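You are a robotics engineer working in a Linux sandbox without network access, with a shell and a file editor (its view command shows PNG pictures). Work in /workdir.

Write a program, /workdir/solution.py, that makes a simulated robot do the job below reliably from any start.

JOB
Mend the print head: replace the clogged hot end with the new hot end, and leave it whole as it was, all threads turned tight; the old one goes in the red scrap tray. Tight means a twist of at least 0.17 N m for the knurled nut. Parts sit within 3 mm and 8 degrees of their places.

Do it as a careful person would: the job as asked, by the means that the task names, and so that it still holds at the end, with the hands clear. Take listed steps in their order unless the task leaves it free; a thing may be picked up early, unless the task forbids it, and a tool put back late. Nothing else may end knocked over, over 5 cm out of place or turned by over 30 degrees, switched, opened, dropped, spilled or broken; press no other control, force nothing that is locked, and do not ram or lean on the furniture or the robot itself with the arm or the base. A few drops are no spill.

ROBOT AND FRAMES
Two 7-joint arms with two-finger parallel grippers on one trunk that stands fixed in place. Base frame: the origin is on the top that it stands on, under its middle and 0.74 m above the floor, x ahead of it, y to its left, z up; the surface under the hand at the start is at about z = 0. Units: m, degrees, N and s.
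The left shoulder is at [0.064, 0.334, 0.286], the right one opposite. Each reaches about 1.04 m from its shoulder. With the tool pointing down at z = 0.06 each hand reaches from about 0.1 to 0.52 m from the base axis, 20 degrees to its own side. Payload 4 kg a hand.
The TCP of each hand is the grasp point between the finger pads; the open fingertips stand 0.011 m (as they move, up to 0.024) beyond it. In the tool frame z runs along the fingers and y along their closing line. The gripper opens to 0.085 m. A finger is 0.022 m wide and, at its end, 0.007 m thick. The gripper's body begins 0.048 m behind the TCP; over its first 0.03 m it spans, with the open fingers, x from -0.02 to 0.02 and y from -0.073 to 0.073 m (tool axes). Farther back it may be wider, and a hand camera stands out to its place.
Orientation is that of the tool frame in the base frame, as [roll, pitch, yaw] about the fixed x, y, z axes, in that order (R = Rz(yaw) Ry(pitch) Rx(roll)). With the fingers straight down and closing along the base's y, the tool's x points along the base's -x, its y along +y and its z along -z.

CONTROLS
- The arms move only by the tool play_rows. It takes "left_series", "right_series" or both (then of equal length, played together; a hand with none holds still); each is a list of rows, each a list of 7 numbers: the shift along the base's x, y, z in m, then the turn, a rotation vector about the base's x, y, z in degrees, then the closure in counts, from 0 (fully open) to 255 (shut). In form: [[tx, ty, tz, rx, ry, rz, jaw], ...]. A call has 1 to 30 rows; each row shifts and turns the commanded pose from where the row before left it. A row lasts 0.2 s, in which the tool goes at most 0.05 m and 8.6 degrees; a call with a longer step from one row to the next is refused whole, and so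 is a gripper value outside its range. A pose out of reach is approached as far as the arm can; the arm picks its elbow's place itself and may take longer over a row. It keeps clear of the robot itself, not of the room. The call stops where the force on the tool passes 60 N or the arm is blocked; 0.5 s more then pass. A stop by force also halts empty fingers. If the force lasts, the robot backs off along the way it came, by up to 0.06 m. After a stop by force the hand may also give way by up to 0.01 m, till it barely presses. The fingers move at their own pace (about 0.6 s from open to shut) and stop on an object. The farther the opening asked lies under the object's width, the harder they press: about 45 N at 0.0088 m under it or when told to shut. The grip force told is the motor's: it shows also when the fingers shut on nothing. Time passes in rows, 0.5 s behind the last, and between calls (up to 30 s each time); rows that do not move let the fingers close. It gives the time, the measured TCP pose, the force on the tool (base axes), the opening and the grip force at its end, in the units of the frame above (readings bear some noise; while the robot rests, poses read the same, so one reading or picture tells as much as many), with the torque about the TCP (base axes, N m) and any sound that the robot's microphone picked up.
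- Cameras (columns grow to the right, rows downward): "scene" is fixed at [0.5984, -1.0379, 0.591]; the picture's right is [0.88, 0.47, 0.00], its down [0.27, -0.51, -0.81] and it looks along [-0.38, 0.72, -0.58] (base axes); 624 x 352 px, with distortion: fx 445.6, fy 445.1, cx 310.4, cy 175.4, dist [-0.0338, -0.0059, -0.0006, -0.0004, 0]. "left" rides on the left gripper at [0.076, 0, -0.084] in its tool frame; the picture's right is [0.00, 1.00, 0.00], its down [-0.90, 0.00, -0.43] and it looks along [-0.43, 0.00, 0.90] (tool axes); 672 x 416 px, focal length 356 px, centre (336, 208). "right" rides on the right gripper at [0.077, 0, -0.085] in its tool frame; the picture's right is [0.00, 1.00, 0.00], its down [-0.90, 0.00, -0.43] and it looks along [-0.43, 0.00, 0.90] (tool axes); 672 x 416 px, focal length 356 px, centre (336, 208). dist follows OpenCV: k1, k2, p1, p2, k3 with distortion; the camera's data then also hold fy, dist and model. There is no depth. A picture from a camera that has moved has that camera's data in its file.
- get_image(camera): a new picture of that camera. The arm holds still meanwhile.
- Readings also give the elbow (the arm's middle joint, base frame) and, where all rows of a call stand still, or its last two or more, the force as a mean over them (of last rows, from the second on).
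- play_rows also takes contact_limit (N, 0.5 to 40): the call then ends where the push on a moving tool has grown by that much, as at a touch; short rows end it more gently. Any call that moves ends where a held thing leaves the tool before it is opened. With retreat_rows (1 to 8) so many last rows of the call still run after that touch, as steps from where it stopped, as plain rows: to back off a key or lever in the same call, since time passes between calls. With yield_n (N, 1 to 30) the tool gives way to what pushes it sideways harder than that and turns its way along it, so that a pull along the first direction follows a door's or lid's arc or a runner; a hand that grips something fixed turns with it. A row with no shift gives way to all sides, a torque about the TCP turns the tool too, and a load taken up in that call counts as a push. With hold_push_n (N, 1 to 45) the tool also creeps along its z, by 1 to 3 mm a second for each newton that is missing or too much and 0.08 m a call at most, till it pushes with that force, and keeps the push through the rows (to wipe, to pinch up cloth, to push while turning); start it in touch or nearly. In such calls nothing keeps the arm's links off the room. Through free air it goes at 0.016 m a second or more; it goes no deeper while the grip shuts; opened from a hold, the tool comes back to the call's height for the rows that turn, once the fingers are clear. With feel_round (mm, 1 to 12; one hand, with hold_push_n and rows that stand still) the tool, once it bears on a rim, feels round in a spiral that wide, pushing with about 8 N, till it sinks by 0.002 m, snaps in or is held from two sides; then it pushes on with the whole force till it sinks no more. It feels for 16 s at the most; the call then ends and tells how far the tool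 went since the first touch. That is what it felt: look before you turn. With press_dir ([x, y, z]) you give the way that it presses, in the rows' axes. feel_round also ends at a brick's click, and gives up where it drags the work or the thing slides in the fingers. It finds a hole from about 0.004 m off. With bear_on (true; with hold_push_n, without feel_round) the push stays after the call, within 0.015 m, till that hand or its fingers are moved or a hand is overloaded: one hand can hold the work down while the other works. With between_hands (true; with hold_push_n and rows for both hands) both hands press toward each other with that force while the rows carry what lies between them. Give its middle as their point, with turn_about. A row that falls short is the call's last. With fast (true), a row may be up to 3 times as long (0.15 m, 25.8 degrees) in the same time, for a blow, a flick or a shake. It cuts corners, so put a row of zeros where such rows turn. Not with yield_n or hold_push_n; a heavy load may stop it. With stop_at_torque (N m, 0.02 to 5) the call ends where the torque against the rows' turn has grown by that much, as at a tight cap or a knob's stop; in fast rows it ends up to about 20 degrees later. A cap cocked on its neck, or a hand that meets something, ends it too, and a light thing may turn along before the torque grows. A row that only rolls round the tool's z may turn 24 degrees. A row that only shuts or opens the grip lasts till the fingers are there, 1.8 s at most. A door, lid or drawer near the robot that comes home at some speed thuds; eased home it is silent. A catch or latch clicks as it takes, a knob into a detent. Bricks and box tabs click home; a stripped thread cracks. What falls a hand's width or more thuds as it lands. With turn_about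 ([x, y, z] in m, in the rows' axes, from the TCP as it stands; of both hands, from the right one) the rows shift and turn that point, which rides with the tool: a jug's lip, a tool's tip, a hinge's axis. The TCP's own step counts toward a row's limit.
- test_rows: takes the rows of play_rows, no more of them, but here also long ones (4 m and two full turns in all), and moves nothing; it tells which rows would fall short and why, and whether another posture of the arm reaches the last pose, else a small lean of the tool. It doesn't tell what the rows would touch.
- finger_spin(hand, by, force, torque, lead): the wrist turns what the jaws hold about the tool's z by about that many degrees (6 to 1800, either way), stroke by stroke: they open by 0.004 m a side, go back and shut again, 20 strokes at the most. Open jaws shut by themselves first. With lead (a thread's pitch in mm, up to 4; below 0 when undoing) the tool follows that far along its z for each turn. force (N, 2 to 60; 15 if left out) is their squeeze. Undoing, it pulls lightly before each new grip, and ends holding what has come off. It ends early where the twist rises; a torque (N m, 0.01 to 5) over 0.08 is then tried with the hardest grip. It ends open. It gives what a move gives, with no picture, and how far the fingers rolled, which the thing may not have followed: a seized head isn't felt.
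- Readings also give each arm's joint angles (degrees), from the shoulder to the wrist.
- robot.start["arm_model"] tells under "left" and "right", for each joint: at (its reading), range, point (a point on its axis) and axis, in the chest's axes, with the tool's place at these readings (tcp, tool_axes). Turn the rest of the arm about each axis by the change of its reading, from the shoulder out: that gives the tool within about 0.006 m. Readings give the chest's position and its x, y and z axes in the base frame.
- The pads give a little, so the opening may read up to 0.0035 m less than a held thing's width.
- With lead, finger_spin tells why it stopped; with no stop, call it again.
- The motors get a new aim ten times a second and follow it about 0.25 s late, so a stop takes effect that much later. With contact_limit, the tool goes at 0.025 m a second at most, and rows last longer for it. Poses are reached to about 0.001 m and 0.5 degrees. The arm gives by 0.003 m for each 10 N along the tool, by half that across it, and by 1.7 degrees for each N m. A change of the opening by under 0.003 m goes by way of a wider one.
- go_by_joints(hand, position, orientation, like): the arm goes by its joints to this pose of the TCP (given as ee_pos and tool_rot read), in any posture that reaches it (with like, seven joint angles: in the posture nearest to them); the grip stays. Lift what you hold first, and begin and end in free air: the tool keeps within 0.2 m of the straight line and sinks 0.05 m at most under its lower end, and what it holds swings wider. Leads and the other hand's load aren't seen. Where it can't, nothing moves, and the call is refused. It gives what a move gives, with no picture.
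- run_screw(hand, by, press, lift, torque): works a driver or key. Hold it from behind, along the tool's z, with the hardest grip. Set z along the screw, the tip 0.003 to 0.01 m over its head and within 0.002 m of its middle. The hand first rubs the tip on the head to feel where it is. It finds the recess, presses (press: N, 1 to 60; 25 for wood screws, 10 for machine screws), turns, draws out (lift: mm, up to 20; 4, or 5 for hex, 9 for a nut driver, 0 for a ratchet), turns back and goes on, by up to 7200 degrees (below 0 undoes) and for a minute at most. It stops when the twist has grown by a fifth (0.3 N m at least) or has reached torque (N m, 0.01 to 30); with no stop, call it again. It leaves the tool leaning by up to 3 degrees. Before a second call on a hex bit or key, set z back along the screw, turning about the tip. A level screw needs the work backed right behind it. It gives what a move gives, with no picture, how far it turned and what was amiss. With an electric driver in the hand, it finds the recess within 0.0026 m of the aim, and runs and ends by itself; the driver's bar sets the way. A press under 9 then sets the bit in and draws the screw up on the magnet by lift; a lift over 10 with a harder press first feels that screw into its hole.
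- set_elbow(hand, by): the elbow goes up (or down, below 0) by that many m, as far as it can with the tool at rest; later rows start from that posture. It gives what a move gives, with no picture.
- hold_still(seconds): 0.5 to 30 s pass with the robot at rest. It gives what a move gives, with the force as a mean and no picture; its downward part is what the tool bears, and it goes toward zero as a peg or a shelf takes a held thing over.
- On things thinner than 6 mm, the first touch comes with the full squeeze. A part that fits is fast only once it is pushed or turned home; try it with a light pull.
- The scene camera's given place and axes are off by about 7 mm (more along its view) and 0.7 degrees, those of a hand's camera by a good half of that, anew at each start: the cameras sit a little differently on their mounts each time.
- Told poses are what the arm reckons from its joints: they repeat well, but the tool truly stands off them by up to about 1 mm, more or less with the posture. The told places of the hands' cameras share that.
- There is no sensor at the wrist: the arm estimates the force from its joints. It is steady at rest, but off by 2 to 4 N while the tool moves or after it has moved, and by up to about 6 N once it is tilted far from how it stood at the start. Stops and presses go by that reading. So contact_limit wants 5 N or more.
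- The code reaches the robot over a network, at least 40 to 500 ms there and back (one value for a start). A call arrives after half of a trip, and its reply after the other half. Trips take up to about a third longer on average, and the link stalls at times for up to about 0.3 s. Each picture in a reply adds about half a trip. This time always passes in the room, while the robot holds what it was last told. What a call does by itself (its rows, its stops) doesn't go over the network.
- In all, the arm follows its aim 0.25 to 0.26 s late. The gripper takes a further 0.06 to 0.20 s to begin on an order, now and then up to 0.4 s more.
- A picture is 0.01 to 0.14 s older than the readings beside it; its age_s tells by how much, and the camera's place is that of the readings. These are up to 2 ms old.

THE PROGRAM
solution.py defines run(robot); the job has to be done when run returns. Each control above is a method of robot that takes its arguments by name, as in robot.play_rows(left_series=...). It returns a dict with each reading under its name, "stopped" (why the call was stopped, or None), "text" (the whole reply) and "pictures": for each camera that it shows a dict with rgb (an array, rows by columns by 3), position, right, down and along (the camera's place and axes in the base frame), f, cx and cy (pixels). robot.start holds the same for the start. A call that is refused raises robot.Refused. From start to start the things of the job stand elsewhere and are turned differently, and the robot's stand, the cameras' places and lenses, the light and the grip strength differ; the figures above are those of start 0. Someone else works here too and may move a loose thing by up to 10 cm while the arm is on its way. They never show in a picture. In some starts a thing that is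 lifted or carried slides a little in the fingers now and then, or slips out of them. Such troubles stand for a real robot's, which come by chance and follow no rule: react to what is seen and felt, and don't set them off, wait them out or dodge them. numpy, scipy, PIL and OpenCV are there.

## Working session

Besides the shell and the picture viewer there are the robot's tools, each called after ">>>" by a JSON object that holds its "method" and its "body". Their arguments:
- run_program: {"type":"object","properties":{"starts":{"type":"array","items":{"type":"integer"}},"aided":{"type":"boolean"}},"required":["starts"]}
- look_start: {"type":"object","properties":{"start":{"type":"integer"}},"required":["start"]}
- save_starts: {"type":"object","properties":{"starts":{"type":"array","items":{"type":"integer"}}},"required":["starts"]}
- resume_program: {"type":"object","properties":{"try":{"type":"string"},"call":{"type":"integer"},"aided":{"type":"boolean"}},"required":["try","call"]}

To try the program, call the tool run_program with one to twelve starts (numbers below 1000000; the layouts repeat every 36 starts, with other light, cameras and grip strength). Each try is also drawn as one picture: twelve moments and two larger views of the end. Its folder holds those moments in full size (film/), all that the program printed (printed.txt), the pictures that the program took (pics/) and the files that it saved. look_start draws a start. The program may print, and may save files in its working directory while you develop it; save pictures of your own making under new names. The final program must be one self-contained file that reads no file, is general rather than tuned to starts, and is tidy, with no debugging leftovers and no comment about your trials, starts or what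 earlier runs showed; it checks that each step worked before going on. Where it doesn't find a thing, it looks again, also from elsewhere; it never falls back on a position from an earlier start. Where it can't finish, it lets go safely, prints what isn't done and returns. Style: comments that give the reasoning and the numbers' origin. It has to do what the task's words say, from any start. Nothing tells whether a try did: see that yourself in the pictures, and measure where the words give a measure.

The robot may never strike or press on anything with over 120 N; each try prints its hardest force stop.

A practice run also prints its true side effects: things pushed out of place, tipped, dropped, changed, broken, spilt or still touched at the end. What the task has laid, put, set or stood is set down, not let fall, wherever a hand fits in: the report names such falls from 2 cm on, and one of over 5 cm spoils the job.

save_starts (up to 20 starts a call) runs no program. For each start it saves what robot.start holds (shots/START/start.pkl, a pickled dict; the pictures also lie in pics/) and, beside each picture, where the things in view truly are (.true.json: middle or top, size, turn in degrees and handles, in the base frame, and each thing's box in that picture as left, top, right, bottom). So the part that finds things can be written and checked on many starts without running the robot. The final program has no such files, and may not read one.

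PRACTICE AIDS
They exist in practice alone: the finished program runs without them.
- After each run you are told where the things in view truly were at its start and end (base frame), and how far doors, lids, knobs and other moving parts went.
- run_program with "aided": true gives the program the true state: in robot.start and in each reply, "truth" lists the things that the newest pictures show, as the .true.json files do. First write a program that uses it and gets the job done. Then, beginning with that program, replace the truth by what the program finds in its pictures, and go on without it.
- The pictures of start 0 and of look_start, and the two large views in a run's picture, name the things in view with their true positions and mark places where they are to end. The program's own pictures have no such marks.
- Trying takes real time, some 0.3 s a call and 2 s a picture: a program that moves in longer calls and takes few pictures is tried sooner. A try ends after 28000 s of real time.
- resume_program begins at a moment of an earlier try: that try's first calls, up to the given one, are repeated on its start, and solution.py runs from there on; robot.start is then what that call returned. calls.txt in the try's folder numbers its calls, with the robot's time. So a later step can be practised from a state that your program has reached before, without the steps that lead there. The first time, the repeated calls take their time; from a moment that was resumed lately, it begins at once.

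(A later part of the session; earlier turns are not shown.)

```bash
cd /workdir && cat src/50_mover.py src/55_finder.py
```

```text
# ---------------------------------------------------------------------------
# Getting about
# ---------------------------------------------------------------------------

class Mover:
    """Takes one hand at a time through free air while the other rests out of the way."""

    def __init__(self, arms, room):
        self.arms, self.room = arms, room

    def travel(self, arm, goal, *onward):
        """Goes to a goal, provided that the arm will reach the onward poses from there too."""
        for other in self.arms:
            if other is not arm:
                self.rest(other)
        self._go(arm, goal, *onward)

    def make_room(self, arm, head):
        """Has an arm rest farther out to its own side: 0.45 m from the head, or as far as the wall lets it."""
        azimuths = np.linspace(bearing(head[:3, 3] - arm.shoulder), np.copysign(80, arm.shoulder[1]), 100)
        poses = np.array([arm.rest_pose(azimuth) for azimuth in azimuths])
        room = np.where(np.minimum.accumulate(self.room.wall_gaps(arm, poses)) > 0.02, apart(poses, head), 0)
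        arm.rest_azimuth = azimuths[room.clip(max=0.45).argmax()]
        arm.resting &= apart(arm.pose, arm.rest_pose(arm.rest_azimuth)) < 0.01

    def rest(self, arm):
        if not arm.resting:
            self._go(arm, arm.rest_pose(arm.rest_azimuth))
            arm.resting = True

    def _go(self, arm, goal, *onward):
        for path in itertools.islice(self._routes(arm, goal), 8):
            if arm.can_follow(path, *onward):
                with contextlib.suppress(OutOfReach):
                    arm.follow(path)
                if np.linalg.norm((goal - arm.pose)[:3, 3]) < 4 * MM and angle_between(goal, arm.pose) < 3:
                    return
                break
        arm.refused.append(goal)
        arm.raise_elbow(0.2)    # upright, it is the farthest from everything
        raise OutOfReach(f'the {arm.name} hand cannot get to {goal[:3, 3].round(3)}')

    def _routes(self, arm, goal):
        """Up, across and down, no higher than the things on the way need.

        After the direct route come ever longer ones, on which the hand turns where it is clear
        of the robot's posts. Last come those that graze the posts, for the robot itself to judge.
        """
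        def closes_in(gaps, leeway):
            return gaps.min() < min(0, gaps[0], gaps[-1]) - leeway

        start, balls, blocks = arm.pose, arm.balls(), self.room.blocks() + [TABLE]
        step = 0.015 if arm.part else 0.035
        first, last = arm.present_posture(), arm.posture(goal)
        detours = [[np.r_[azimuth, radius, end[2:5], np.clip(end[5], -150, 150)] for end in (first, last)]
                   for azimuth in range(-90, 91, 10) for radius in (0.31, 0.4, 0.49, 0.58)]
        detours.sort(key=lambda stops: apart(start, arm.pose_of(*stops[0])) + apart(arm.pose_of(*stops[1]), goal))
        for leeway, stops in itertools.product((2 * MM, 0.04), [[]] + detours):
            across = np.array(paced(arm.swing, [first, *stops, last], step))
            if (closes_in(clearances(self.room.posts(arm), across, balls).min(axis=0), leeway)
                    or closes_in(self.room.wall_gaps(arm, across), 0.01)):
                continue
            heights, low = across[:, 2, 3], np.arange(len(across))
            while len(low):
                low = low[(clearances(blocks, across[low], balls).min(axis=0) < 0.012) & (heights[low] < HIGH)]
                heights[low] += 0.005
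            # One hump, begun a little early because the arm cuts corners.
            early = ndimage.maximum_filter1d(heights, 3)
            heights[:] = np.minimum(np.maximum.accumulate(early), np.maximum.accumulate(early[::-1])[::-1])
            yield paced(line, [start, across[0], *across, across[-1], goal], 1.2 * step)

    def look_at(self, arm, point, like, without=None, backs=(0.07, 0.11, 0.16)):
        """A view of a point from a pose near to like, with nothing in the way.

        The camera's axis crosses the tool's 0.075 m beyond the TCP, so the tool is aimed at it.
        """
        choices = np.array(list(itertools.product(range(0, 360, 30), (0, 20, -20, 40), backs)))
        tools = np.array([shift(*point) @ downward(bearing(like[:, 1]) + 90 + swing, lean) @ shift(z=-back)
                          for swing, lean, back in choices])
        # Judged 25 mm lower than it is, to stay clear of a part that lies on top of what is known.
        costs = np.max([self.room.effort(arm, raised(tools, -0.025), opening)
                        for opening in np.linspace(0, WIDE_OPEN, 4)], axis=0)
        costs += angle_between(tools, like) / 60 + 15 * choices[:, 2] + np.where(arm.strain(tools) < 1, 0, np.inf)
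        disc = point + np.c_[np.vstack([circle(radius) for radius in (0.01, 0.02, 0.03)]), np.zeros(72)]
        for i in np.flatnonzero(np.isfinite(costs)):
            costs[i] += 10 * self.room.out_of_sight((tools[i] @ arm.mount)[:3, 3], disc, without).mean()
        if np.isinf(costs.min()):
            raise OutOfReach(f'the {arm.name} hand cannot look at {point.round(3)}')
        return self.look_from(arm, tools[costs.argmin()])

    def look_from(self, arm, tool):
        """Open fingers hide the least; they open only there, where there is room."""
        self.travel(arm, tool)
        if arm.jaw and not arm.part:
            arm.open_to(WIDE_OPEN)
        return arm.picture()

    def nearer_arm(self, point):
        """The arm that stands more at ease over a point."""
        def strain(arm):
            tool = shift(*point[:2], 0.12) @ downward(bearing(point - arm.shoulder))
            return arm.strain(tool[None])[0]
        return min(self.arms, key=strain)

    def look_round(self, point):
        """Four views from high over a point, a quarter turn apart: they cover 0.35 m all round."""
        arm, views = self.nearer_arm(point), []
        for twist in arm.nearest_first((-135, -45, 45, 135)):
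            poses = np.array([arm.pose_of(azimuth, radius, HIGH, twist=twist)
                              for azimuth in range(-100, 101, 4) for radius in np.arange(0.3, 0.59, 0.04)])
            gaps = clearances(self.room.posts(arm), poses, hand_balls(WIDE_OPEN)).min(axis=0)
            clear = poses[np.minimum(gaps, self.room.wall_gaps(arm, poses)) > 0.01]
            views.append(self.look_from(arm, clear[apart(clear, shift(*point)).argmin()]))
        return views

# ---------------------------------------------------------------------------
# Finding things, and finding them again
# ---------------------------------------------------------------------------

STANDING = [turn(z=yaw) for yaw in range(0, 360, 15)]
LYING = [yaw @ attitude for attitude in [UPRIGHT, UPSIDE_DOWN] + ON_EDGE for yaw in STANDING]
ASKEW = [turn(*vector) for vector in Rotation.random(400, 0).as_rotvec(degrees=True)]
RECOGNISED = 0.5    # a part in its true pose has a likeness of 0.6 to 0.9, a look-alike about 0.4


class Sighting:
    """Some views of a part, with what other things account for masked out."""

    def __init__(self, room, part, views):
        self.shape, self.views = part if part is TRAY else part.shape, views
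        self.hidden = [room.hidden(view, part) for view in views]
        own = [prism.colour for prism in self.shape.prisms if prism.colour] + [DARK]
        self.covered = [view.fingers | ~grown(~hidden | np.isin(view.colours, own), 2)
                        for view, hidden in zip(views, self.hidden)]

    def overlap(self, pose):
        return np.mean([view.overlap(self.shape, pose, mask) for view, mask in zip(self.views, self.hidden)])

    def support(self, pose):
        return np.mean([view.support(self.shape, pose, mask) for view, mask in zip(self.views, self.covered)])

    def fitted(self, pose, spread, pivot=None):
        """(likeness, pose) after fitting the edges: a harmonic mean, so colours and edges must both agree."""
        pose = fit_pose(list(zip(self.views, self.covered)), self.shape, pose, np.add(spread, 0.01), pivot)
        overlap, support = self.overlap(pose), self.support(pose)
        return 2 * overlap * support / (overlap + support + 1e-9), pose

    def tracked(self, pose, spread, pivot=None):
        """The better fit: from where it is expected, or from where its colours lead."""
        near = self.fitted(pose, spread, pivot)
        steps = np.where(np.array(spread) >= 1, 2, 0) * spread
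        far = self.fitted(climb(self.overlap, pose, steps, pivot)[1], spread, pivot)
        return far if far[0] > near[0] + 0.03 else near


def nearest_to_rays(rays, guess):
    """The place nearest to sight lines, given as (eye, point); a guess settles what they leave open."""
    weights, pull = 0.001 * np.eye(3), 0.001 * guess
    for eye, point in rays:
        across = np.eye(3) - np.outer(unit(point - eye), unit(point - eye))
        weights, pull = weights + across, pull + across @ eye
    return np.linalg.solve(weights, pull)


def fan_face(view, pose, inner, outer):
    """The brightness in a ring on the fan's top, radii in mm, as seen from straight above."""
    x, y = np.meshgrid(*[np.linspace(-outer, outer, 37)] * 2)
    patch = sample(view.image.mean(axis=2), view.project(apply(pose, np.dstack([x, y, 15 + 0 * x]) * MM)))
    return cv2.GaussianBlur(patch, (0, 0), 1)[(np.hypot(x, y) >= inner) & (np.hypot(x, y) <= outer)]


def hub_label(view, pose):
    """The print on the fan's hub, scaled for correlation."""
    hub = fan_face(view, pose, 0, 7.3)
    return unit(hub - hub.mean())


class Finder:
    def __init__(self, room, mover):
        self.room, self.mover = room, mover
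        self.fan_label = None

    def wide_views(self, pose):
        """Sets of views round where a thing was last, then round the head and both ends of its rail."""
        for centre in [pose] + [self.room.head @ shift(x=x) for x in (0, 0.22, -0.22)]:
            yield self.mover.look_round(centre[:3, 3])

    def glimpses(self, thing, views, attitudes):
        """(overlap, pose) for what may be a part or the tray lying on the table, the best first."""
        shape, colours = (TRAY, [RED]) if thing is TRAY else (thing.shape, thing.colours)
        return best_first(entry for view in views
                          for entry in find_by_colour(view, self.room.hidden(view, thing), shape, colours, attitudes))

    def find_tray(self, sets_of_views):
        for views in sets_of_views:
            for overlap, pose in self.glimpses(TRAY, views, STANDING[:12])[:1]:
                if overlap > 0.7:
                    sights = [(view, view.fingers) for view in views]
                    self.room.tray = fit_pose(sights, TRAY, pose, [3, 3, 0.01, 0.01, 0.01, 3])
                    return
        raise Trouble('the scrap tray was not found')

    def check_tray(self, view):
        """Corrects the tray's pose from a close view, or looks round for it if it has gone."""
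        likeness, pose = Sighting(self.room, TRAY, [view]).tracked(self.room.tray, [2, 2, 0, 0, 0, 2])
        if likeness > RECOGNISED:
            self.room.tray = pose
        else:
            self.find_tray(self.wide_views(self.room.tray))

    def check(self, arm, part, like):
        """Looks at a part where it should be, corrects its pose and returns the view.

        One view gives two of three directions: on a stud the height is open, elsewhere the place.
        """
        spread = [0.3, 0.3, 2] if part.on_stud() else [2, 2, 0]
        spread += [0, 0, 0 if part.shape is NUT and abs(part.pose[2, 2]) > 0.9 else 3]
        for swing in (0, 90, -90):
            view = self.mover.look_at(arm, apply(part.pose, part.middle), turn(z=swing) @ like, part)
            likeness, pose = Sighting(self.room, part, [view]).tracked(part.pose, spread)
            if likeness > RECOGNISED:
                part.pose = self.by_label(part, pose, [view])
                return view
        raise part.lost('is not where it was')

    def by_label(self, part, pose, views):
        """Only the white label on its top tells the fan's faces and sides apart; it is learnt at the first look."""
        if part.shape is not FAN:
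            return pose
        if self.fan_label is None:
            self.fan_label = hub_label(views[0], pose)
            return pose
        _, view, face = best_first((unit((view.camera - pose)[:3, 3]) @ face[:3, 2], view, face)
                                   for view in views for face in (pose, part.flipped(pose)))[0]
        if np.percentile(fan_face(view, face, 0, 8), 80) < 3.4 * np.median(fan_face(view, face, 12, 24)):
            return part.flipped(face)
        return max((face @ turn(z=yaw) for yaw in range(0, 360, 90)),
                   key=lambda turned: hub_label(view, turned) @ self.fan_label)

    def candidates(self, part, views):
        """Distinct places where a part may lie, first those that look most like it in all the views."""
        sighting, places = Sighting(self.room, part, views), []
        fits = [sighting.fitted(pose, [3, 3, 0, 0, 0, 5]) for overlap, pose in self.glimpses(part, views, LYING)
                if overlap > 0.3 and apart(pose, self.room.head) < 0.5]
        for _, pose in best_first((likeness - 0.5 * apart(pose, part.last_seen), pose) for likeness, pose in fits):
            if all(np.linalg.norm(apply(pose, part.middle) - place) > 0.04 for place in places):
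                places.append(apply(pose, part.middle))
        return places

    def search(self, part):
        """Finds a part that has fallen or was moved, however it lies."""
        for views in self.wide_views(part.last_seen):
            for place in self.candidates(part, views)[:2] + [apply(part.last_seen, part.middle)]:
                with contextlib.suppress(OutOfReach):
                    if self.examine(part, place):
                        return
        raise Trouble(f'the {part.name} was not found')

    def close_in(self, part, point):
        """Views from three sides of the part's colours near a point, and where in space these are."""
        arm = self.mover.nearer_arm(point)
        views = [self.mover.look_at(arm, point, downward(bearing(point - arm.shoulder) + twist), part, (0.1, 0.14, 0.18))
                 for twist in arm.nearest_first((-100, 0, 100))]
        rays = []
        for view in views:
            patches = best_first((area / (0.03 + np.linalg.norm(middle - point)), middle) for middle, area
                                 in view.patches(part.colours, self.room.hidden(view, part), point[2])
                                 if np.linalg.norm(middle - point) < 0.1)
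            rays += [(view.camera[:3, 3], middle) for _, middle in patches[:1]]
        return views, nearest_to_rays(rays, point)

    def best_fit(self, part, sighting, guesses):
        """(likeness, pose) from groups of guesses: (poses, how many of them to fit, spread, head start)."""
        fits = []
        for poses, count, spread, head_start in guesses:
            for pose in sorted(poses, key=sighting.overlap)[-count:]:
                likeness, pose = sighting.tracked(pose, spread, shift(*apply(pose, part.middle)))
                fits.append((likeness + head_start if self.room.has_space(part, pose) else 0, pose))
        return best_first(fits)[0]

    def examine(self, part, point):
        """Tells whether the part is near a point, and if so sets its pose."""
        views, middle = self.close_in(part, point)
        if 0.025 < np.linalg.norm(middle - point) < 0.12 and middle[2] > 0:
            views, middle = self.close_in(part, middle)
        sighting = Sighting(self.room, part, views)
        flat, free = [3, 3, 0, 0, 0, 5], [3, 3, 3, 6, 6, 6]
        # Flat on something or back in its seat are the simpler explanations, so they have a head start.
        guesses = [([lying(part.shape, yaw @ attitude, middle, floor) for yaw in STANDING], 3, flat, 0.04)
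                   for attitude in part.attitudes for floor in {0, self.room.floor_under(middle, part)}]
        guesses += [([part.seat], 1, [1, 1, 2, 0, 0, 1], 0.04), ([part.seat], 1, free, 0)]
        guesses += [([shift(*middle) @ attitude @ shift(*-part.middle) for attitude in attitudes], 10, free, 0)
                    for attitudes in (LYING, ASKEW)]
        likeness, pose = self.best_fit(part, sighting, guesses)
        # Edges hold a fit in the nearest hollow, so it is jolted every way for as long as that helps.
        for _ in range(4):
            jolted = [moved_about(shift(*apply(pose, part.middle)), jolt, twin)
                      for twin in (pose, part.flipped(pose)) for jolt in both_ways([3, 3, 3, 15, 15, 15])]
            better = self.best_fit(part, sighting, [(jolted, len(jolted), free, 0)])
            if better[0] < likeness + 0.01:
                break
            likeness, pose = better
        if likeness > RECOGNISED:
            part.pose = self.by_label(part, part.plainest(pose), views)
        return likeness > RECOGNISED

    def measure_hold(self, arm):
        """Sees how a part sits between the pads.

        One picture hardly tells height from a shift across the fingers. The grip fixes the
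        latter to about 0.5 mm, whereas weight and squeeze can slide a part down or up.
        """
        view = arm.picture()
        sighting, pivot = Sighting(self.room, arm.part, [view]), view.tool @ shift(z=tip_reach(arm.opening) - 0.005)
        likeness, pose = best_first(sighting.fitted(raised(view.tool @ arm.gripped, by * MM), [0.3, 0.2, 2, 0, 2, 0], pivot)
                                    for by in range(-12, 7, 2))[0]
        if likeness > RECOGNISED:
            arm.hold = inverse(view.tool) @ pose
        view.fingers |= grown(view.cover(arm.part.shape, view.tool @ arm.hold), 4)
        return view
```

```bash
cd /workdir && cat src/60_handler.py
```

```text
# ---------------------------------------------------------------------------
# Picking up, carrying and putting down
# ---------------------------------------------------------------------------

class Goal:
    """Poses in which a part may be put down, their costs, the arms that may do it, and
    whether the grip has to be square: upright and in the part's middle."""

    def __init__(self, poses, costs, arms, square=False):
        self.poses, self.costs = poses[np.isfinite(costs)], costs[np.isfinite(costs)]
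        self.arms, self.square = arms, square


class Handler:
    def __init__(self, arms, room, mover, finder):
        self.arms, self.room, self.mover, self.finder = arms, room, mover, finder

    def holder(self, part):
        return next((arm for arm in self.arms if arm.part is part), None)

    def account_for(self, part):
        if part.pose is None and not self.holder(part):
            self.finder.search(part)

    def efforts(self, arm, part, poses, grips):
        """A table of the efforts with each of the grips on a part in each of the poses."""
        batches = np.array_split(poses, len(poses) * len(grips) // 20000 + 1)    # to keep the arrays small
        return np.vstack([self.room.effort(arm, batch[:, None] @ grips, part.opening, part) for batch in batches])

    def stopover(self, part, goal, attitudes=(UPRIGHT,), grips=None):
        """The places on the table from which one of the grips takes a part on to a goal."""
        if grips is None:
            grips = part.grips(UPRIGHT, [0] if goal.square else LEANS)
        spots, crowding = self.room.spots(part, attitudes)
        onward = np.full(len(spots), np.inf)
        for arm in goal.arms:
            give = (self.efforts(arm, part, goal.poses, grips) + goal.costs[:, None]).min(axis=0, initial=np.inf)
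            take = self.efforts(arm, part, spots, grips[np.isfinite(give)])
            onward = np.c_[onward, take + give[np.isfinite(give)]].min(axis=1)
        return Goal(spots, onward + crowding + 4 * apart(spots, self.room.head), self.arms)

    def stages(self, part, goal):
        """The goal, then ever longer ways to it: by a change of grip or arm on the table, by two of
        them, for a fallen part by tipping it flat or standing it on its edge first, and last by
        taking it as it lies to where there is more room."""
        yield goal
        for _ in range(2):
            goal = self.stopover(part, goal)
            yield goal
        if part.is_hot_end:
            spots, crowding = self.room.spots(part, TIPPING)
            goal = Goal(raised(spots, 3 * MM), crowding + 4 * apart(spots, self.room.head), self.arms)
        else:
            goal = self.stopover(part, goal, part.sides, part.turning_grips(UPRIGHT))
        yield goal
        if part.pose is not None:
            yield self.stopover(part, goal, [nearest_level(part.pose)], part.turning_grips(part.pose))

    def bring(self, part, goal):
        """Carries a part until one hand holds it and can put it at the goal: (arm, pose there)."""
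        for _ in range(6):
            to_choose_grip, to_choose_place = itertools.tee(self.stages(part, goal))
            arm = self.holder(part) or self.fetch(part, to_choose_grip)
            self.finder.measure_hold(arm)
            stage, pose = self.choose_place(arm, to_choose_place)
            if stage is goal:
                return arm, pose
            self.set_down(arm, pose)
        raise Trouble(f'no fitting grip on the {part.name} came about')

    def first_leg(self, part, pose, stages):
        """(arm, grip, stage, pose there) for the first carry of a part that lies in this pose, or None."""
        takes = []
        for arm, slide, lean in itertools.product(self.arms, part.slides, LEANS):
            # A part on its edge is also taken as it has to be held once it is upright.
            for attitude in [pose, UPRIGHT] if tilt(pose) > 45 else [pose]:
                grips = part.grips(attitude, [lean], slide)
                efforts = self.room.effort(arm, pose @ grips, part.opening, part) + 150 * abs(slide)
                takes += [(effort, arm, grip, lean or slide) for effort, grip in zip(efforts, grips) if effort < np.inf]
        for stage in stages if takes else ():
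            legs = []
            for effort, arm, grip, askew in takes:
                if arm in stage.arms and len(stage.poses) and not (stage.square and askew):
                    costs = effort + stage.costs + self.room.effort(arm, stage.poses @ grip, part.opening, part)
                    legs.append((-costs.min(), arm, grip, stage, stage.poses[costs.argmin()]))
            if any(np.isfinite(leg[0]) for leg in legs):
                return best_first(legs)[0][1:]
        return None

    def keep_free(self, part, goal):
        """Thinks a part's way to its goal through, so that nothing is laid where it needs room."""
        pose, stage, stages = part.pose, None, self.stages(part, goal)
        for _ in range(3):
            stages, these = itertools.tee(stages)
            leg = stage is not goal and self.first_leg(part, pose, these)
            if not leg:
                return
            _, grip, stage, there = leg
            balls = np.vstack([hand_balls(part.opening), part.balls(inverse(grip))])
            for tool in (pose @ grip, there @ grip):
                self.room.kept_free = np.vstack([self.room.kept_free, np.c_[apply(tool, balls[:, :3]), balls[:, 3]]])
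            pose = there

    def places_near(self, arm):
        """Bare table for the held part: upright, or failing that as it hangs from the fingers."""
        for attitude in (UPRIGHT, downward(0) @ arm.hold):
            spots, crowding = self.room.spots(arm.part, [attitude])
            # Reckoned 10 mm high, in case it has slid up and the fingertips would stand lower.
            yield Goal(raised(spots, 0.01), crowding + 5 * apart(spots, arm.pose), [arm])

    def choose_place(self, arm, stages=()):
        """(stage, pose) for the first of the stages that the held part can be taken to, or else for the table."""
        for stage in itertools.chain(stages, self.places_near(arm)):
            if arm in stage.arms and len(stage.poses) and (not stage.square or arm.part.held_square(arm.hold)):
                tools = stage.poses @ inverse(arm.hold)
                costs = stage.costs + self.room.effort(arm, tools, arm.part.opening)
                costs += angle_between(tools, arm.pose) / 300
                if np.isfinite(costs.min()):
                    return stage, stage.poses[costs.argmin()]
        raise Trouble(f'there is no place for the {arm.part.name} as it is held')

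    def fetch(self, part, stages):
        """Picks a part up, after a fresh look at it, and returns the arm that has it."""
        self.account_for(part)
        planned, leg = part.pose, self.first_leg(part, part.pose, stages)
        if not leg:
            self.draw_out(part)
            raise part.lost('lay where no hand could take it')
        arm, grip, _, _ = leg
        self.finder.check(arm, part, planned @ grip)
        moved = np.linalg.norm(apply(part.pose, part.points) - apply(planned, part.points), axis=1).max()
        if moved > 0.012 or moved > 0.002 and np.isinf(self.room.effort(arm, part.pose @ grip, part.opening, part)):
            raise Trouble(f'the {part.name} has moved')
        self.straddle(arm, part, part.pose @ grip)
        arm.open_to(0)
        if abs(arm.opening - np.ptp(part.shape.corners @ grip[:3, 1])) > 0.004:    # the pads give by up to 3.5 mm
            self.let_go(arm, part)
            raise part.lost('was missed by the fingers')
        self.lift(arm, part, inverse(grip))
        return arm

    def way_to_open(self, part):
        """The slide over the table, never toward anything near, after which a part is easiest to take."""
        room = self.room
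        slides = np.array([shift(*step) for radius in (0.02, 0.04, 0.06) for step in circle(radius)])
        poses, blocks = slides @ part.pose, room.blocks(part) + room.posts()
        gaps = np.array([clearances(blocks, on_the_way, part.balls(UPRIGHT)).min(axis=0)
                         for on_the_way in np.linspace(part.pose, poses, 5)])
        efforts = np.hstack([self.efforts(arm, part, poses, part.grips(part.pose)) for arm in self.arms])
        costs = efforts.min(axis=1, initial=10) - 50 * gaps[-1].clip(max=0.04) + 10 * apart(poses, room.head)
        costs += 20 * np.any(np.diff(gaps.clip(max=0.005), axis=0) < 0, axis=0) + 20 * (gaps[2] <= 0)
        costs += 10 * (room.bare.margin(apply(poses, part.middle[None]))[:, 0] < 0.01)
        return slides[costs.argmin()]

    def draw_out(self, part):
        """Slides a part that no grip reaches toward open table, under the shut fingertips."""
        arm = self.mover.nearer_arm(part.pose[:3, 3])
        self.finder.check(arm, part, arm.pose)
        slide, middle = self.way_to_open(part), apply(part.pose, part.middle)
        to_top = apply(part.pose, part.shape.corners)[:, 2].max() - middle[2]
        # Leant fingers touch with a corner. Set down a little behind the middle, they also push a nut's collar.
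        touch = shift(*middle + UP * to_top - 0.008 * unit(slide[:3, 3]))
        tools = np.array([touch @ downward(heading, lean) @ shift(np.sign(lean) * 0.008, 0, -tip_reach(0))
                          for heading in range(0, 360, 30) for lean in LEANS])
        costs = np.array([self.room.effort(arm, np.array([tools, slide @ tools]), 0, part).sum(axis=0)
                          for arm in self.arms])
        if np.isinf(costs.min()):
            raise part.lost('is out of reach')
        arm, tool = self.arms[costs.min(axis=1).argmin()], tools[costs.min(axis=0).argmin()]
        arm.open_to(0)
        self.mover.travel(arm, raised(tool, 0.015), tool)
        self.lower(arm, raised(tool, -to_top), 0.8 * MM)
        pressed = raised(arm.pose, -2 * MM)    # 7 N
        arm.play(paced(line, [arm.pose, pressed, slide @ pressed], 3 * MM), contact_limit=20)
        arm.move(raised(arm.pose, 0.03), 0.008)

    def headroom(self, part, pose):
        """How far a part, or the open fingers, must rise from there to be clear of it and the studs."""
        heights = apply(pose, part.shape.corners)[:, 2]
        top = STUD_TIP_Z * MM if apart(pose, self.room.head) < 0.06 else 0
        return max(top, heights.max()) - heights.min() + 0.004

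    def straddle(self, arm, part, tool):
        """Lowers the open fingers on both sides of a part."""
        above = raised(tool, self.headroom(part, part.pose))
        arm.set_jaw(part.opening)
        self.mover.travel(arm, above, tool)
        arm.settle(above)
        if arm.move(tool, 4 * MM, contact_limit=TOUCH + 2) and arm.pose[2, 3] > tool[2, 3] + 2 * MM:
            arm.move(above)
            raise part.lost('does not let the fingers down beside it')
        arm.settle(tool)

    def lift(self, arm, part, hold):
        rise = self.headroom(part, part.pose) + 0.002
        arm.part, arm.gripped, arm.hold, part.pose = part, hold, hold, None
        free = self.way_out(arm)
        if arm.play(paced(line, [arm.pose, free, raised(free, rise)], 4 * MM), contact_limit=15):
            part.pose = arm.pose @ hold
            self.let_go(arm, part)
            raise Trouble(f'the {part.name} is caught')

    def way_out(self, arm):
        """Where the hand goes first with a part: a little aside, if it lies under the carriage plate's edge."""
        if (arm.pose @ arm.hold)[2, 3] > 0.026:
            return raised(arm.pose, 2 * MM)
        steps = np.vstack([(0, 0)] + [circle(radius * MM, corners=12) for radius in (5, 10, 20)])
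        tools = np.array([shift(*step, 2 * MM) for step in steps]) @ arm.pose
        return tools[clearances(self.room.blocks(), tools, arm.balls()).min(axis=0).clip(max=4 * MM).argmax()]

    def let_go(self, arm, part):
        """Opens, draws the fingers back along themselves, so that neither hooks under the part, and rises."""
        arm.part = None
        arm.open_to(max(part.opening, min(arm.opening + 0.008, WIDE_OPEN)))
        back = arm.pose @ shift(z=-0.012)
        arm.play(paced(line, [arm.pose, back, raised(back, self.headroom(part, part.pose) - 0.006)], 0.008))

    def set_down(self, arm, pose, floor=0.0, last_look=None):
        """Lowers the held part until it is felt to stand, and lets go."""
        part, tool = arm.part, pose @ inverse(arm.hold)
        self.mover.travel(arm, raised(tool, 0.025), tool)
        view = self.finder.measure_hold(arm)
        if last_look:
            last_look(view)
        tool = raised(arm.pose, floor - apply(arm.pose @ arm.hold, part.shape.corners)[:, 2].min())
        early = all(self.lower(arm, tool, feel=0.022) > 7 * MM for _ in range(2))
        part.pose = lying(part.shape, pose, apply(arm.pose @ arm.hold, (part.shape.low + part.shape.high) / 2), floor)
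        self.let_go(arm, part)
        if early:
            self.room.uneven.append(pose)
            raise part.lost('came to stand on something')
        if abs(wrap(tilt(pose), 90)) > 10:
            raise part.lost('was tipped and has to be looked for')

    def set_aside(self, arm):
        self.set_down(arm, self.choose_place(arm)[1])

    def lower(self, arm, tool, step=3 * MM, feel=0.009):
        """Goes down to a touch at about this pose, and tells how far above it the hand stopped.

        A stop comes 0.25 s late and each mm beyond a touch adds 3 N, so the end is taken slowly.
        """
        if not arm.move(raised(tool, 3 * MM), step, contact_limit=TOUCH):
            arm.move(raised(arm.pose, -feel), 0.8 * MM, contact_limit=TOUCH)
        return arm.pose[2, 3] - tool[2, 3]
```

```bash
cd /workdir && cat src/70_job.py; cat dbg.py; cat pa.sh
```

```text
# ---------------------------------------------------------------------------
# The job
# ---------------------------------------------------------------------------

PITCH = 0.8                # mm: the studs are M5
THREAD_START = 5 * MM      # a nut's collar is unthreaded, so it drops on to this far above its seat
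SNUG, TIGHT = 0.25, 0.36   # N m; twice the 0.17 asked for, as the twist is only estimated
FORK_HEIGHT = 9 * MM       # a hot end first meets its seat this far above it


class Job:
    def __init__(self, robot):
        self.robot = robot
        self.arms = [Arm(robot, 'left'), Arm(robot, 'right')]
        self.room = Room(self.arms)
        self.mover = Mover(self.arms, self.room)
        self.finder = Finder(self.room, self.mover)
        self.handler = Handler(self.arms, self.room, self.mover, self.finder)
        self.worker = None    # the arm that works on the head
        for arm in self.arms:
            view = View(robot.start['pictures'][arm.name], arm)
            arm.mount = rough_mount([view])
            calibrate(arm, [view])

    def steps(self):
        """(what, method, arguments...) in the leaflet's order. Each can be begun again after trouble."""
        room = self.room
        stack = [room.guard, room.fan, room.clamp]
        return ([('find the things', self.survey), ('measure the head', self.measure_head),
                 ('find ways for the hot ends', self.plan_ahead)]
                + [(f'take off the {part.name}', self.take_off, part) for part in room.nuts + stack]
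                + [('see how the hot end lies', self.find_old), ('scrap the clogged hot end', self.scrap_old)]
                + [(f'fit the {part.name}', self.fit, part) for part in [room.new] + stack[::-1]]
                + [(f'screw on the {nut.name}', self.screw_on, nut) for nut in room.nuts]
                + [(f'tighten the {nut.name}', self.tighten, nut) for nut in room.nuts]
                + [('look the head over', self.inspect), ('see that the old hot end is still in the tray', self.scrap_old)])

    def survey(self):
        """Finds the head, the leaflet, bare table, the tray and the new hot end from high up."""
        room = self.room
        scene = View(self.robot.start['pictures']['scene'])
        in_scene = find_heads([scene])[:2]
        # Failing the scene camera, a hand looks round between the trunk and where the hands began.
        hands = np.mean([self.robot.start[f'{arm.name}_ee_pos'] for arm in self.arms], axis=0)
        views = self.find_head(in_scene + [shift(*0.6 * hands)])
        # The scene camera's told place is off by centimetres at the table; the head shows by how much.
        if in_scene and apart(room.head, in_scene[0]) < 0.08:
            scene.told = shift(*(room.head - in_scene[0])[:3, 3]) @ scene.told
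        likeness, leaflet = find_leaflet(views + [scene], room.head[:3, 3])
        if likeness < 1:
            raise Trouble('the leaflet, which the hands must avoid, was not found')
        room.set_leaflet(leaflet)
        for arm in self.arms:
            self.mover.make_room(arm, room.head)
        room.bare = BareTable(views, room.head, room.posts(self.worker))
        self.finder.find_tray(itertools.chain([views], self.finder.wide_views(room.head)))
        found = self.finder.glimpses(room.new, views, STANDING)
        room.new.last_seen = room.head
        if found and found[0][0] > 0.5:
            room.new.pose = room.new.plainest(found[0][1])
        self.handler.account_for(room.new)

    def find_head(self, guesses):
        """Looks round over each guess until it has views from right over the head, and returns them."""
        for _ in range(len(guesses) + 2):
            guess = guesses.pop(0)
            self.share_work(guess)
            views = self.mover.look_round(guess[:3, 3])
            self.worker.mount = rough_mount(views)
            calibrate(self.worker, views)
            heads = find_heads(views)[:1]
            if heads and apart(heads[0], guess) < 0.1 and self.mover.nearer_arm(heads[0][:3, 3]) is self.worker:
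                self.room.set_head(calibrate(self.worker, views, heads[0]))
                self.share_work(self.room.head)
                return views
            guesses = heads + guesses + [guess]
        raise Trouble('the print head was not found')

    def share_work(self, head):
        """The arm that is at ease over the head works on it; one that stands right beside it swings out."""
        self.worker = self.mover.nearer_arm(head[:3, 3])
        for arm in self.arms:
            if apart(shift(*arm.shoulder), head) < 0.35:
                self.mover.make_room(arm, head)

    def views_of_head(self):
        """Three close views from all round: errors of the mount then stand apart from the head's place."""
        arm, middle = self.worker, apply(self.room.head, UP * 0.06)
        return [self.mover.look_at(arm, middle, downward(bearing(middle - arm.shoulder) + twist), backs=(0.08, 0.12))
                for twist in arm.nearest_first((-110, 0, 110))]

    def measure_head(self):
        views = self.views_of_head()
        for _ in range(2):
            self.room.set_head(calibrate(self.worker, views, self.room.head))
        if min(view.support(HEAD, self.room.head, view.fingers) for view in views) < 0.45:
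            self.survey()
            raise Trouble('the close views of the head do not agree')
        self.room.set_head(min((self.room.head @ turn(z=yaw) for yaw in (0, 180)),
                               key=lambda head: nozzle_brightness(views, head)))

    def seat_goal(self, part):
        return Goal(part.seat[None], np.zeros(1), [self.worker], square=True)

    def tray_goal(self):
        poses = self.room.tray @ np.array([lying(OLD_HOT_END, attitude, place, TRAY_FLOOR) for attitude in STANDING
                                           for place in itertools.product((0, -0.015, 0.015), repeat=2)])
        margins = self.room.margin_in_tray(poses)
        return Goal(poses, np.where(margins > 0.006, -50 * margins, np.inf), self.arms)

    def plan_ahead(self):
        """Little of the table is in reach of both arms, and the hot ends change hands there."""
        room = self.room
        for part in room.parts[:-2]:    # the head will be open by then
            part.pose = None
        self.handler.keep_free(room.old, self.tray_goal())
        self.handler.keep_free(room.new, self.seat_goal(room.new))
        room.set_head(room.head)

    def take_off(self, part):
        """Takes a part off the head and lays it where it is easy to take up again."""
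        self.handler.account_for(part)
        if part.on_stud():
            self.unscrew(part)
        self.handler.set_down(*self.handler.bring(part, self.handler.stopover(part, self.seat_goal(part))))

    def straddle_nut(self, nut, twist):
        """Strokes are about 150 degrees long, so the wrist begins wound the other way."""
        axis = nut.seat[:3, 3]
        tool = shift(*axis) @ downward(bearing(axis - self.worker.shoulder) + twist)
        self.handler.straddle(self.worker, nut, at_height(tool, (nut.pose @ nut.grips(UPRIGHT, [0])[0])[2, 3]))

    def unscrew(self, nut):
        """Ends with the nut in the hand. Its six turns take three calls."""
        arm = self.worker
        self.straddle_nut(nut, -20)
        for _ in range(4):
            arm.spin(by=-1800, force=30, lead=-PITCH)
            if 'come off' in arm.stopped:
                arm.set_jaw(0)
                return self.handler.lift(arm, nut, inverse(nut.grips(UPRIGHT, [0])[0]))
        self.handler.let_go(arm, nut)
        self.finder.check(arm, nut, arm.pose)
        raise Trouble(f'the {nut.name} has not come off')

    def find_old(self):
        """The bared old hot end shows beyond doubt which way round the new one has to lie."""
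        room, arm, old = self.room, self.worker, self.room.old
        view = self.mover.look_at(arm, apply(old.seat, old.middle), arm.pose, old, (0.09, 0.13))
        sighting = Sighting(room, old, [view])
        old.pose = old.seat = room.new.seat = max((old.seat @ turn(z=yaw) for yaw in (0, 180)),
                                                  key=lambda seat: sighting.fitted(seat, [1, 1, 0, 0, 0, 1])[0])

    def scrap_old(self):
        room, old = self.room, self.room.old

        def in_tray():
            return room.margin_in_tray(old.pose) > -0.003 and apply(old.pose, old.middle)[2] < 0.022

        def tray_is_there(view):
            self.finder.check_tray(view)
            if room.margin_in_tray(pose) < 0.003 or arm.pose is not view.tool:
                raise Trouble('the tray has moved')

        self.handler.account_for(old)
        arm = self.mover.nearer_arm(room.tray[:3, 3])
        if old.pose is None or not in_tray():
            arm, pose = self.handler.bring(old, self.tray_goal())
            self.handler.set_down(arm, pose, TRAY_FLOOR, tray_is_there)
        try:
            self.finder.check_tray(self.finder.check(arm, old, arm.pose))
        except Trouble:
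            self.finder.find_tray(self.finder.wide_views(room.tray))    # both may have been moved together
            raise
        if not in_tray():
            raise old.lost('is not in the tray')

    def insert(self, part, pose):
        """Lowers a part to this pose in the head and keeps hold of it.

        The studs' chamfers take up 1.4 mm. If it stands on something all the same, it is
        lifted, measured again and tried in a ring round the aim.
        """
        arm, _ = self.handler.bring(part, self.seat_goal(part))
        clear = self.handler.headroom(part, pose)
        meets = FORK_HEIGHT if part is self.room.new else STUD_TIP_Z * MM - pose[2, 3]
        self.mover.travel(arm, raised(pose @ inverse(arm.hold), clear + 0.006))
        for offset in [(0, 0), (0, 0), *circle(1 * MM, corners=6)]:
            self.finder.measure_hold(arm)
            if not part.held_square(arm.hold):
                break
            tool = pose @ shift(*offset) @ inverse(arm.hold)
            if not arm.home_in(raised(tool, meets + 1 * MM)) and self.handler.lower(arm, tool, 1.5 * MM) < 3 * MM:
                part.pose = pose
                return
            arm.move(at_height(arm.pose, max(arm.pose[2, 3], tool[2, 3] + meets) + 0.007), 4 * MM)
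        # A new grip from the table is a fresh start.
        self.handler.set_aside(arm)
        raise Trouble(f'the {part.name} did not go in')

    def fit(self, part):
        self.handler.account_for(part)
        if not part.seated():
            self.insert(part, part.seat)
            self.handler.let_go(self.worker, part)
        self.finder.check(self.worker, part, self.worker.pose)
        if not part.seated():
            raise part.lost('does not sit in its place')

    def screw_on(self, nut):
        arm = self.worker
        self.handler.account_for(nut)
        if nut.on_stud():
            self.straddle_nut(nut, 120)
        else:
            self.insert(nut, raised(nut.seat, THREAD_START))
            arm.part = None    # the stud has it between the strokes
        for _ in range(4):
            resisted = arm.spin(by=1800, lead=PITCH, torque=SNUG)
            if resisted or arm.pose[2, 3] - tip_reach(nut.width) < nut.seat[2, 3] + 1 * MM:
                break
        nut.pose = nut.seat
        self.handler.let_go(arm, nut)
        self.finder.check(arm, nut, arm.pose)
        if not nut.seated():
            if resisted and nut.on_stud():    # it has started crooked
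                self.unscrew(nut)
            raise Trouble(f'the {nut.name} is not down on the guard')

    def tighten(self, nut):
        """Tight is what meets the full twist, and then does so again within 30 degrees.

        A light squeeze keeps a quick stroke from stripping the thread; if the pads skid, it is raised.
        """
        arm = self.worker
        self.handler.account_for(nut)
        self.straddle_nut(nut, 90)
        tight = all(any(arm.spin(by=by, force=force, lead=PITCH, torque=torque)
                        for force, torque in ((15, TIGHT), (22, TIGHT), (22, SNUG))) for by in (360, 30))
        self.handler.let_go(arm, nut)
        if not tight:
            raise Trouble(f'the {nut.name} is not tight yet')

    def inspect(self):
        room, views = self.room, self.views_of_head()
        for part in room.nuts + [room.guard]:
            likeness, part.pose = Sighting(room, part, views).fitted(part.pose, [1, 1, 1, 2, 2, 2])
            if likeness < RECOGNISED or not part.seated():
                raise Trouble(f'the {part.name} does not sit in its place')

    def attempt(self, action, *arguments):
        """Tries a step up to twelve times; every fourth time, poses that were refused get a new chance."""
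        for count in range(12):
            for arm in self.arms if count % 4 == 0 else ():
                arm.refused.clear()
            try:
                return action(*arguments)
            except (Trouble, self.robot.Refused) as trouble:
                print(f'Trouble: {trouble}.')
        raise Trouble('a step failed twelve times')

    def withdraw(self):
        """Puts down whatever is still held and takes both hands out of the way."""
        for arm in sorted(self.arms, key=lambda arm: arm.resting):
            if arm.part:
                self.handler.set_aside(arm)
            self.mover.rest(arm)


def run(robot):
    job = Job(robot)
    steps = job.steps()
    try:
        while steps:
            job.attempt(*steps[0][1:])
            steps.pop(0)
        print('The print head is mended and the clogged hot end is in the scrap tray.')
    except Exception as error:    # whatever it was, the hands still have to let go
        print(f'Given up: {error}. Not done: {"; ".join(step[0] for step in steps)}.')
    try:
        job.attempt(job.withdraw)
    except Trouble:
        print('Not done: take the hands clear.')


# ======================= development hooks =======================
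import pickle, time, os, sys, traceback
RESUME = None
np.set_printoptions(suppress=True)
_log = open('log.txt', 'w')
def log(*a): print(*a, file=_log, flush=True)
def ps(T):
    return 'None' if T is None else '%s y%.1f t%.1f' % ((T[:3, 3] * 1000).round(1).tolist(), bearing(T[:, 0]), tilt(T))
def hs(H):
    R = H @ turn(x=180); return '%s lean %.1f roll %.1f' % ((H[:3, 3] * 1000).round(2).tolist(), np.degrees(np.arctan2(R[0, 2], R[2, 2])), np.degrees(np.arcsin(R[1, 2])))
class Spy:
    def __init__(s, r): s.r = r; s.start = r.start; s.Refused = r.Refused; s.n = 0; s.t = 0; s.truth = None; s.pics = 0; s.wall = 1
    def __reduce__(s): return (_spy, ())
    def __getattr__(s, n):
        if n.startswith('__'): raise AttributeError(n)
        def f(**k):
            o = getattr(s.r, n)(**k); s.n += 1; s.t = o.get('time') or s.t; s.last = o
            if 'left_elbow' in o and 'JOB' in globals(): s.wall = min(s.wall, JOB.room.wall @ np.r_[o['left_elbow'], 1])
            if n == 'get_image': s.truth = o.get('truth'); s.pics += 1; s.pic = o['pictures'][k['camera']]
            else:
                ex = [x for x in o['text'].split('\n') if not x.startswith(('left_', 'right_', 'chest', 'time', 'every row')) and 'joints allow' not in x]
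                h = k.get('hand') or ('left' if 'left_series' in k else 'right')
                if ex: log('      #%d t%.0f %s' % (s.n, s.t, n), '; '.join(ex).replace("the force on the tool changed by as much as was asked; the commanded pose now lies on the row's line, as far along as the tool got", 'touch')[:260], *([o[h + '_ee_pos'], 'w', o[h + '_grip_width'], 'F', o[h + '_force'], 'T', o[h + '_wrist_torque']] if 'left_force' in o else []))
            return o
        return f
def _spy(): return SPY
def hook(owner, name, after=None, before=None):
    old = owner[name] if isinstance(owner, dict) else getattr(owner, name)
    def new(*a, **k):
        if before: before(*a, **k)
        t0 = time.process_time(); r = old(*a, **k)
        if after: after(r, time.process_time() - t0, *a, **k)
        return r
    new.__name__ = name
    owner.__setitem__(name, new) if isinstance(owner, dict) else setattr(owner, name, new)
def _pic(v, dt, arm):
    v.n = SPY.pics; p = dict(SPY.pic); p['rgb'] = cv2.imencode('.png', p['rgb'])[1]
    pickle.dump(dict(pic=p, job=JOB, arm=arm, truth=SPY.truth), open('p%03d.pkl' % v.n, 'wb'))
hook(Arm, 'picture', _pic)
def _fit(r, dt, s, pose, *a):
    if len(s.views) == 1: log('      tracked p%d like %.2f (ov %.2f sup %.2f) moved %s %.1f deg' % (s.views[0].n, r[0], s.overlap(r[1]), s.support(r[1]), ((r[1] - pose)[:3, 3] * 1000).round(1), angle_between(r[1], pose)))
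hook(Sighting, 'tracked', _fit)
hook(Finder, 'measure_hold', lambda r, dt, s, arm, *a: log('    hold', arm.part.name, hs(arm.hold), 'like %.2f' % _BF[0]))
hook(Finder, 'check', lambda r, dt, s, arm, part, *a: log('    check', part.name, ps(part.pose), '| seat', ps(None if part.seat is None else inverse(part.seat) @ part.pose)))
_NAME={'first nut':'knurled nut','second nut':'knurled nut','fan guard':'fan guard','fan':'head fan','clamp':'hot end clamp','clogged hot end':'clogged hot end','new hot end':'hot end'}
_CEN={'clogged hot end':[0,-.0078,.008],'new hot end':[0,-.0044,.008]}
def _true(part, near):
    T = SPY.truth or []; T = T['things'] if isinstance(T, dict) else T
    t = [t for t in T if t['name'] == _NAME[part.name]]
    if not t: return 'unseen'
    t = min(t, key=lambda t: np.linalg.norm(t['centre'] - near)); return 'TRUE %s y%s t%s' % ([round(c * 1000) for c in t['centre']], t.get('yaw'), t.get('tilt', 0))
def _exam(r, dt, s, part, pt):
    c = apply(part.pose, np.array(_CEN.get(part.name, part.middle))) if r else pt
    log('    examine p%d' % SPY.pics, part.name, r, '%.2f' % _BF[0], (c * 1000).round().astype(int).tolist(), 'y%.0f t%.0f' % (bearing(part.pose[:, 0]), tilt(part.pose)) if r else '', _true(part, c), 'cpu %.1f' % dt)
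hook(Finder, 'examine', _exam)
_BF = [0]
def _bf(r, dt, e):
    if r: _BF[0] = r[0][0]
hook(globals(), 'best_first', _bf)
hook(Finder, 'check_tray', lambda r, dt, s, v: log('    tray', ps(s.room.tray)))
hook(Arm, 'home_in', lambda r, dt, arm, g: log('    homed', r, ((arm.pose - g)[:3, 3] * 1000).round(1)))
hook(Finder, 'find_tray', lambda r, dt, s, v: log('    tray', ps(s.room.tray)))
def _lab(r, dt, s, part, pose, views):
    view = views[0]
    if part.shape is FAN and tilt(pose) < 20: log('    label', [round(float(hub_label(view, pose @ turn(z=y)) @ s.fan_label), 2) for y in range(0, 360, 90)], 'ratio %.1f' % (np.percentile(fan_face(view, pose, 0, 8), 80) / np.median(fan_face(view, pose, 12, 24))))
hook(Arm, 'raise_elbow', lambda r, dt, a, by: log('      elbow after %.0f' % a.stray_swivel(), SPY.last[a.name + '_ee_pos']), lambda a, by: log('      elbow', a.name, 'by %.3f stray %.0f usual %.0f' % (by, a.stray_swivel(), a.usual_swivel(a.pose[None])[0]), a.pose[:3, 3]))
hook(Finder, 'by_label', _lab)
hook(Handler, 'way_to_open', lambda r, dt, s, part: log('    DRAG', part.name, ps(part.pose), r[:2, 3].round(3)))
hook(Handler, 'first_leg', lambda r, dt, s, part, pose, *a: log('    no grip', part.name, ps(pose)) if r is None else log('    grip', part.name, r[0].name, r[0].posture(pose @ r[1]).round(2), 'to', ps(r[3]), 'cpu %.1f' % dt))
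hook(Handler, 'choose_place', lambda r, dt, s, arm, *a: log('    place', ps(r[1]), len(r[0].poses), 'cpu %.1f' % dt))
hook(Handler, 'lower', lambda r, dt, s, arm, tool, *a, **k: log('    lower short %.1f off %s' % (r * 1000, ((arm.pose - tool)[:2, 3] * 1000).round(1))))
hook(Handler, 'lift', before=lambda s, arm, part, hold: log('    lift', part.name, 'w', arm.opening, hs(hold)))
hook(globals(), 'find_leaflet', lambda r, dt, *a: log('    leaflet %.2f' % r[0], ps(r[1]), 'cpu %.1f' % dt))
hook(globals(), 'calibrate', lambda r, dt, arm, views, head=None: r is None or log('    head', ps(r), 'mount', (arm.mount[:3, 3] * 1000).round(1), 'sup', [round(v.support(HEAD, r, v.fingers), 2) for v in views]))
def _played(r, dt, arm, path, **k):
    d, a = np.linalg.norm((arm.pose - path[-1])[:3, 3]), angle_between(arm.pose, path[-1])
    if not r and (d > 0.003 or a > 2): log('      OFF after play #%d' % SPY.n, arm.name, ((arm.pose - path[-1])[:3, 3] * 1000).round(1), '%.1f deg' % a, len(path), SPY.last[arm.name + '_joint angles'], SPY.last[arm.name + '_force'])
hook(Arm, 'play', _played)
hook(Arm, 'open_to', lambda r, dt, arm, o: o or log('    shut #%d' % SPY.n, arm.opening, SPY.last[arm.name + '_grip_force']))
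_print = print
def print(*a, **k):
    _print(*a, **k)
    if 'file' not in k: _print('PRINT', *a, file=_log, flush=True)
_shapes = {k: v for k, v in globals().items() if isinstance(v, Shape)}
def _shape(k): return _shapes[k]
Shape.__reduce__ = lambda s: (_shape, ([k for k, v in _shapes.items() if v is s][0],))
import types
_m = types.ModuleType('sol'); sys.modules['sol'] = _m
for _k, _v in list(globals().items()):
    if getattr(_v, '__module__', None) == __name__ and isinstance(_v, (type, types.FunctionType)): _v.__module__ = 'sol'; setattr(_m, _k, _v)
_init, _steps, _attempt, _run = Job.__init__, Job.steps, Job.attempt, run
def init(s, robot):
    global JOB
    if RESUME: s.__dict__.update(pickle.load(open(RESUME, 'rb')).__dict__); s.room.arms = s.arms; s.room.__dict__.pop('posts', 0)
    else: _init(s, robot); s.done = 0
    JOB = s
def attempt(s, action, *a):
    log('STEP', s.done, action.__name__, *[p.name for p in a], 'call', SPY.n, 't %.0f' % SPY.t, 'cpu %.0f' % time.process_time())
    pickle.dump(s, open('job%02d.pkl' % s.done, 'wb'))
    try: r = _attempt(s, action, *a)
    except Exception: log(traceback.format_exc()); raise
    s.done += 1
    return r
Job.__init__, Job.attempt, Job.steps = init, attempt, lambda s: _steps(s)[s.done:]
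def run(robot):
    global SPY
    SPY = Spy(robot)
    try: _run(SPY)
    except SystemExit: pass
    except Exception: log(traceback.format_exc()); raise
    import resource; log('END %d MB' % (resource.getrusage(0).ru_maxrss // 1000), 'wall %.3f' % SPY.wall, 'call', SPY.n, 't %.0f' % SPY.t, 'cpu %.0f' % time.process_time())
export OMP_NUM_THREADS=1 OPENBLAS_NUM_THREADS=1; cd /workdir; python3 plan.py all 0 > /tmp/pa0 2>&1 & python3 plan.py all 1 > /tmp/pa1 2>&1; wait; cat /tmp/pa0 /tmp/pa1 | sort -n -s | cut -c1-420
```

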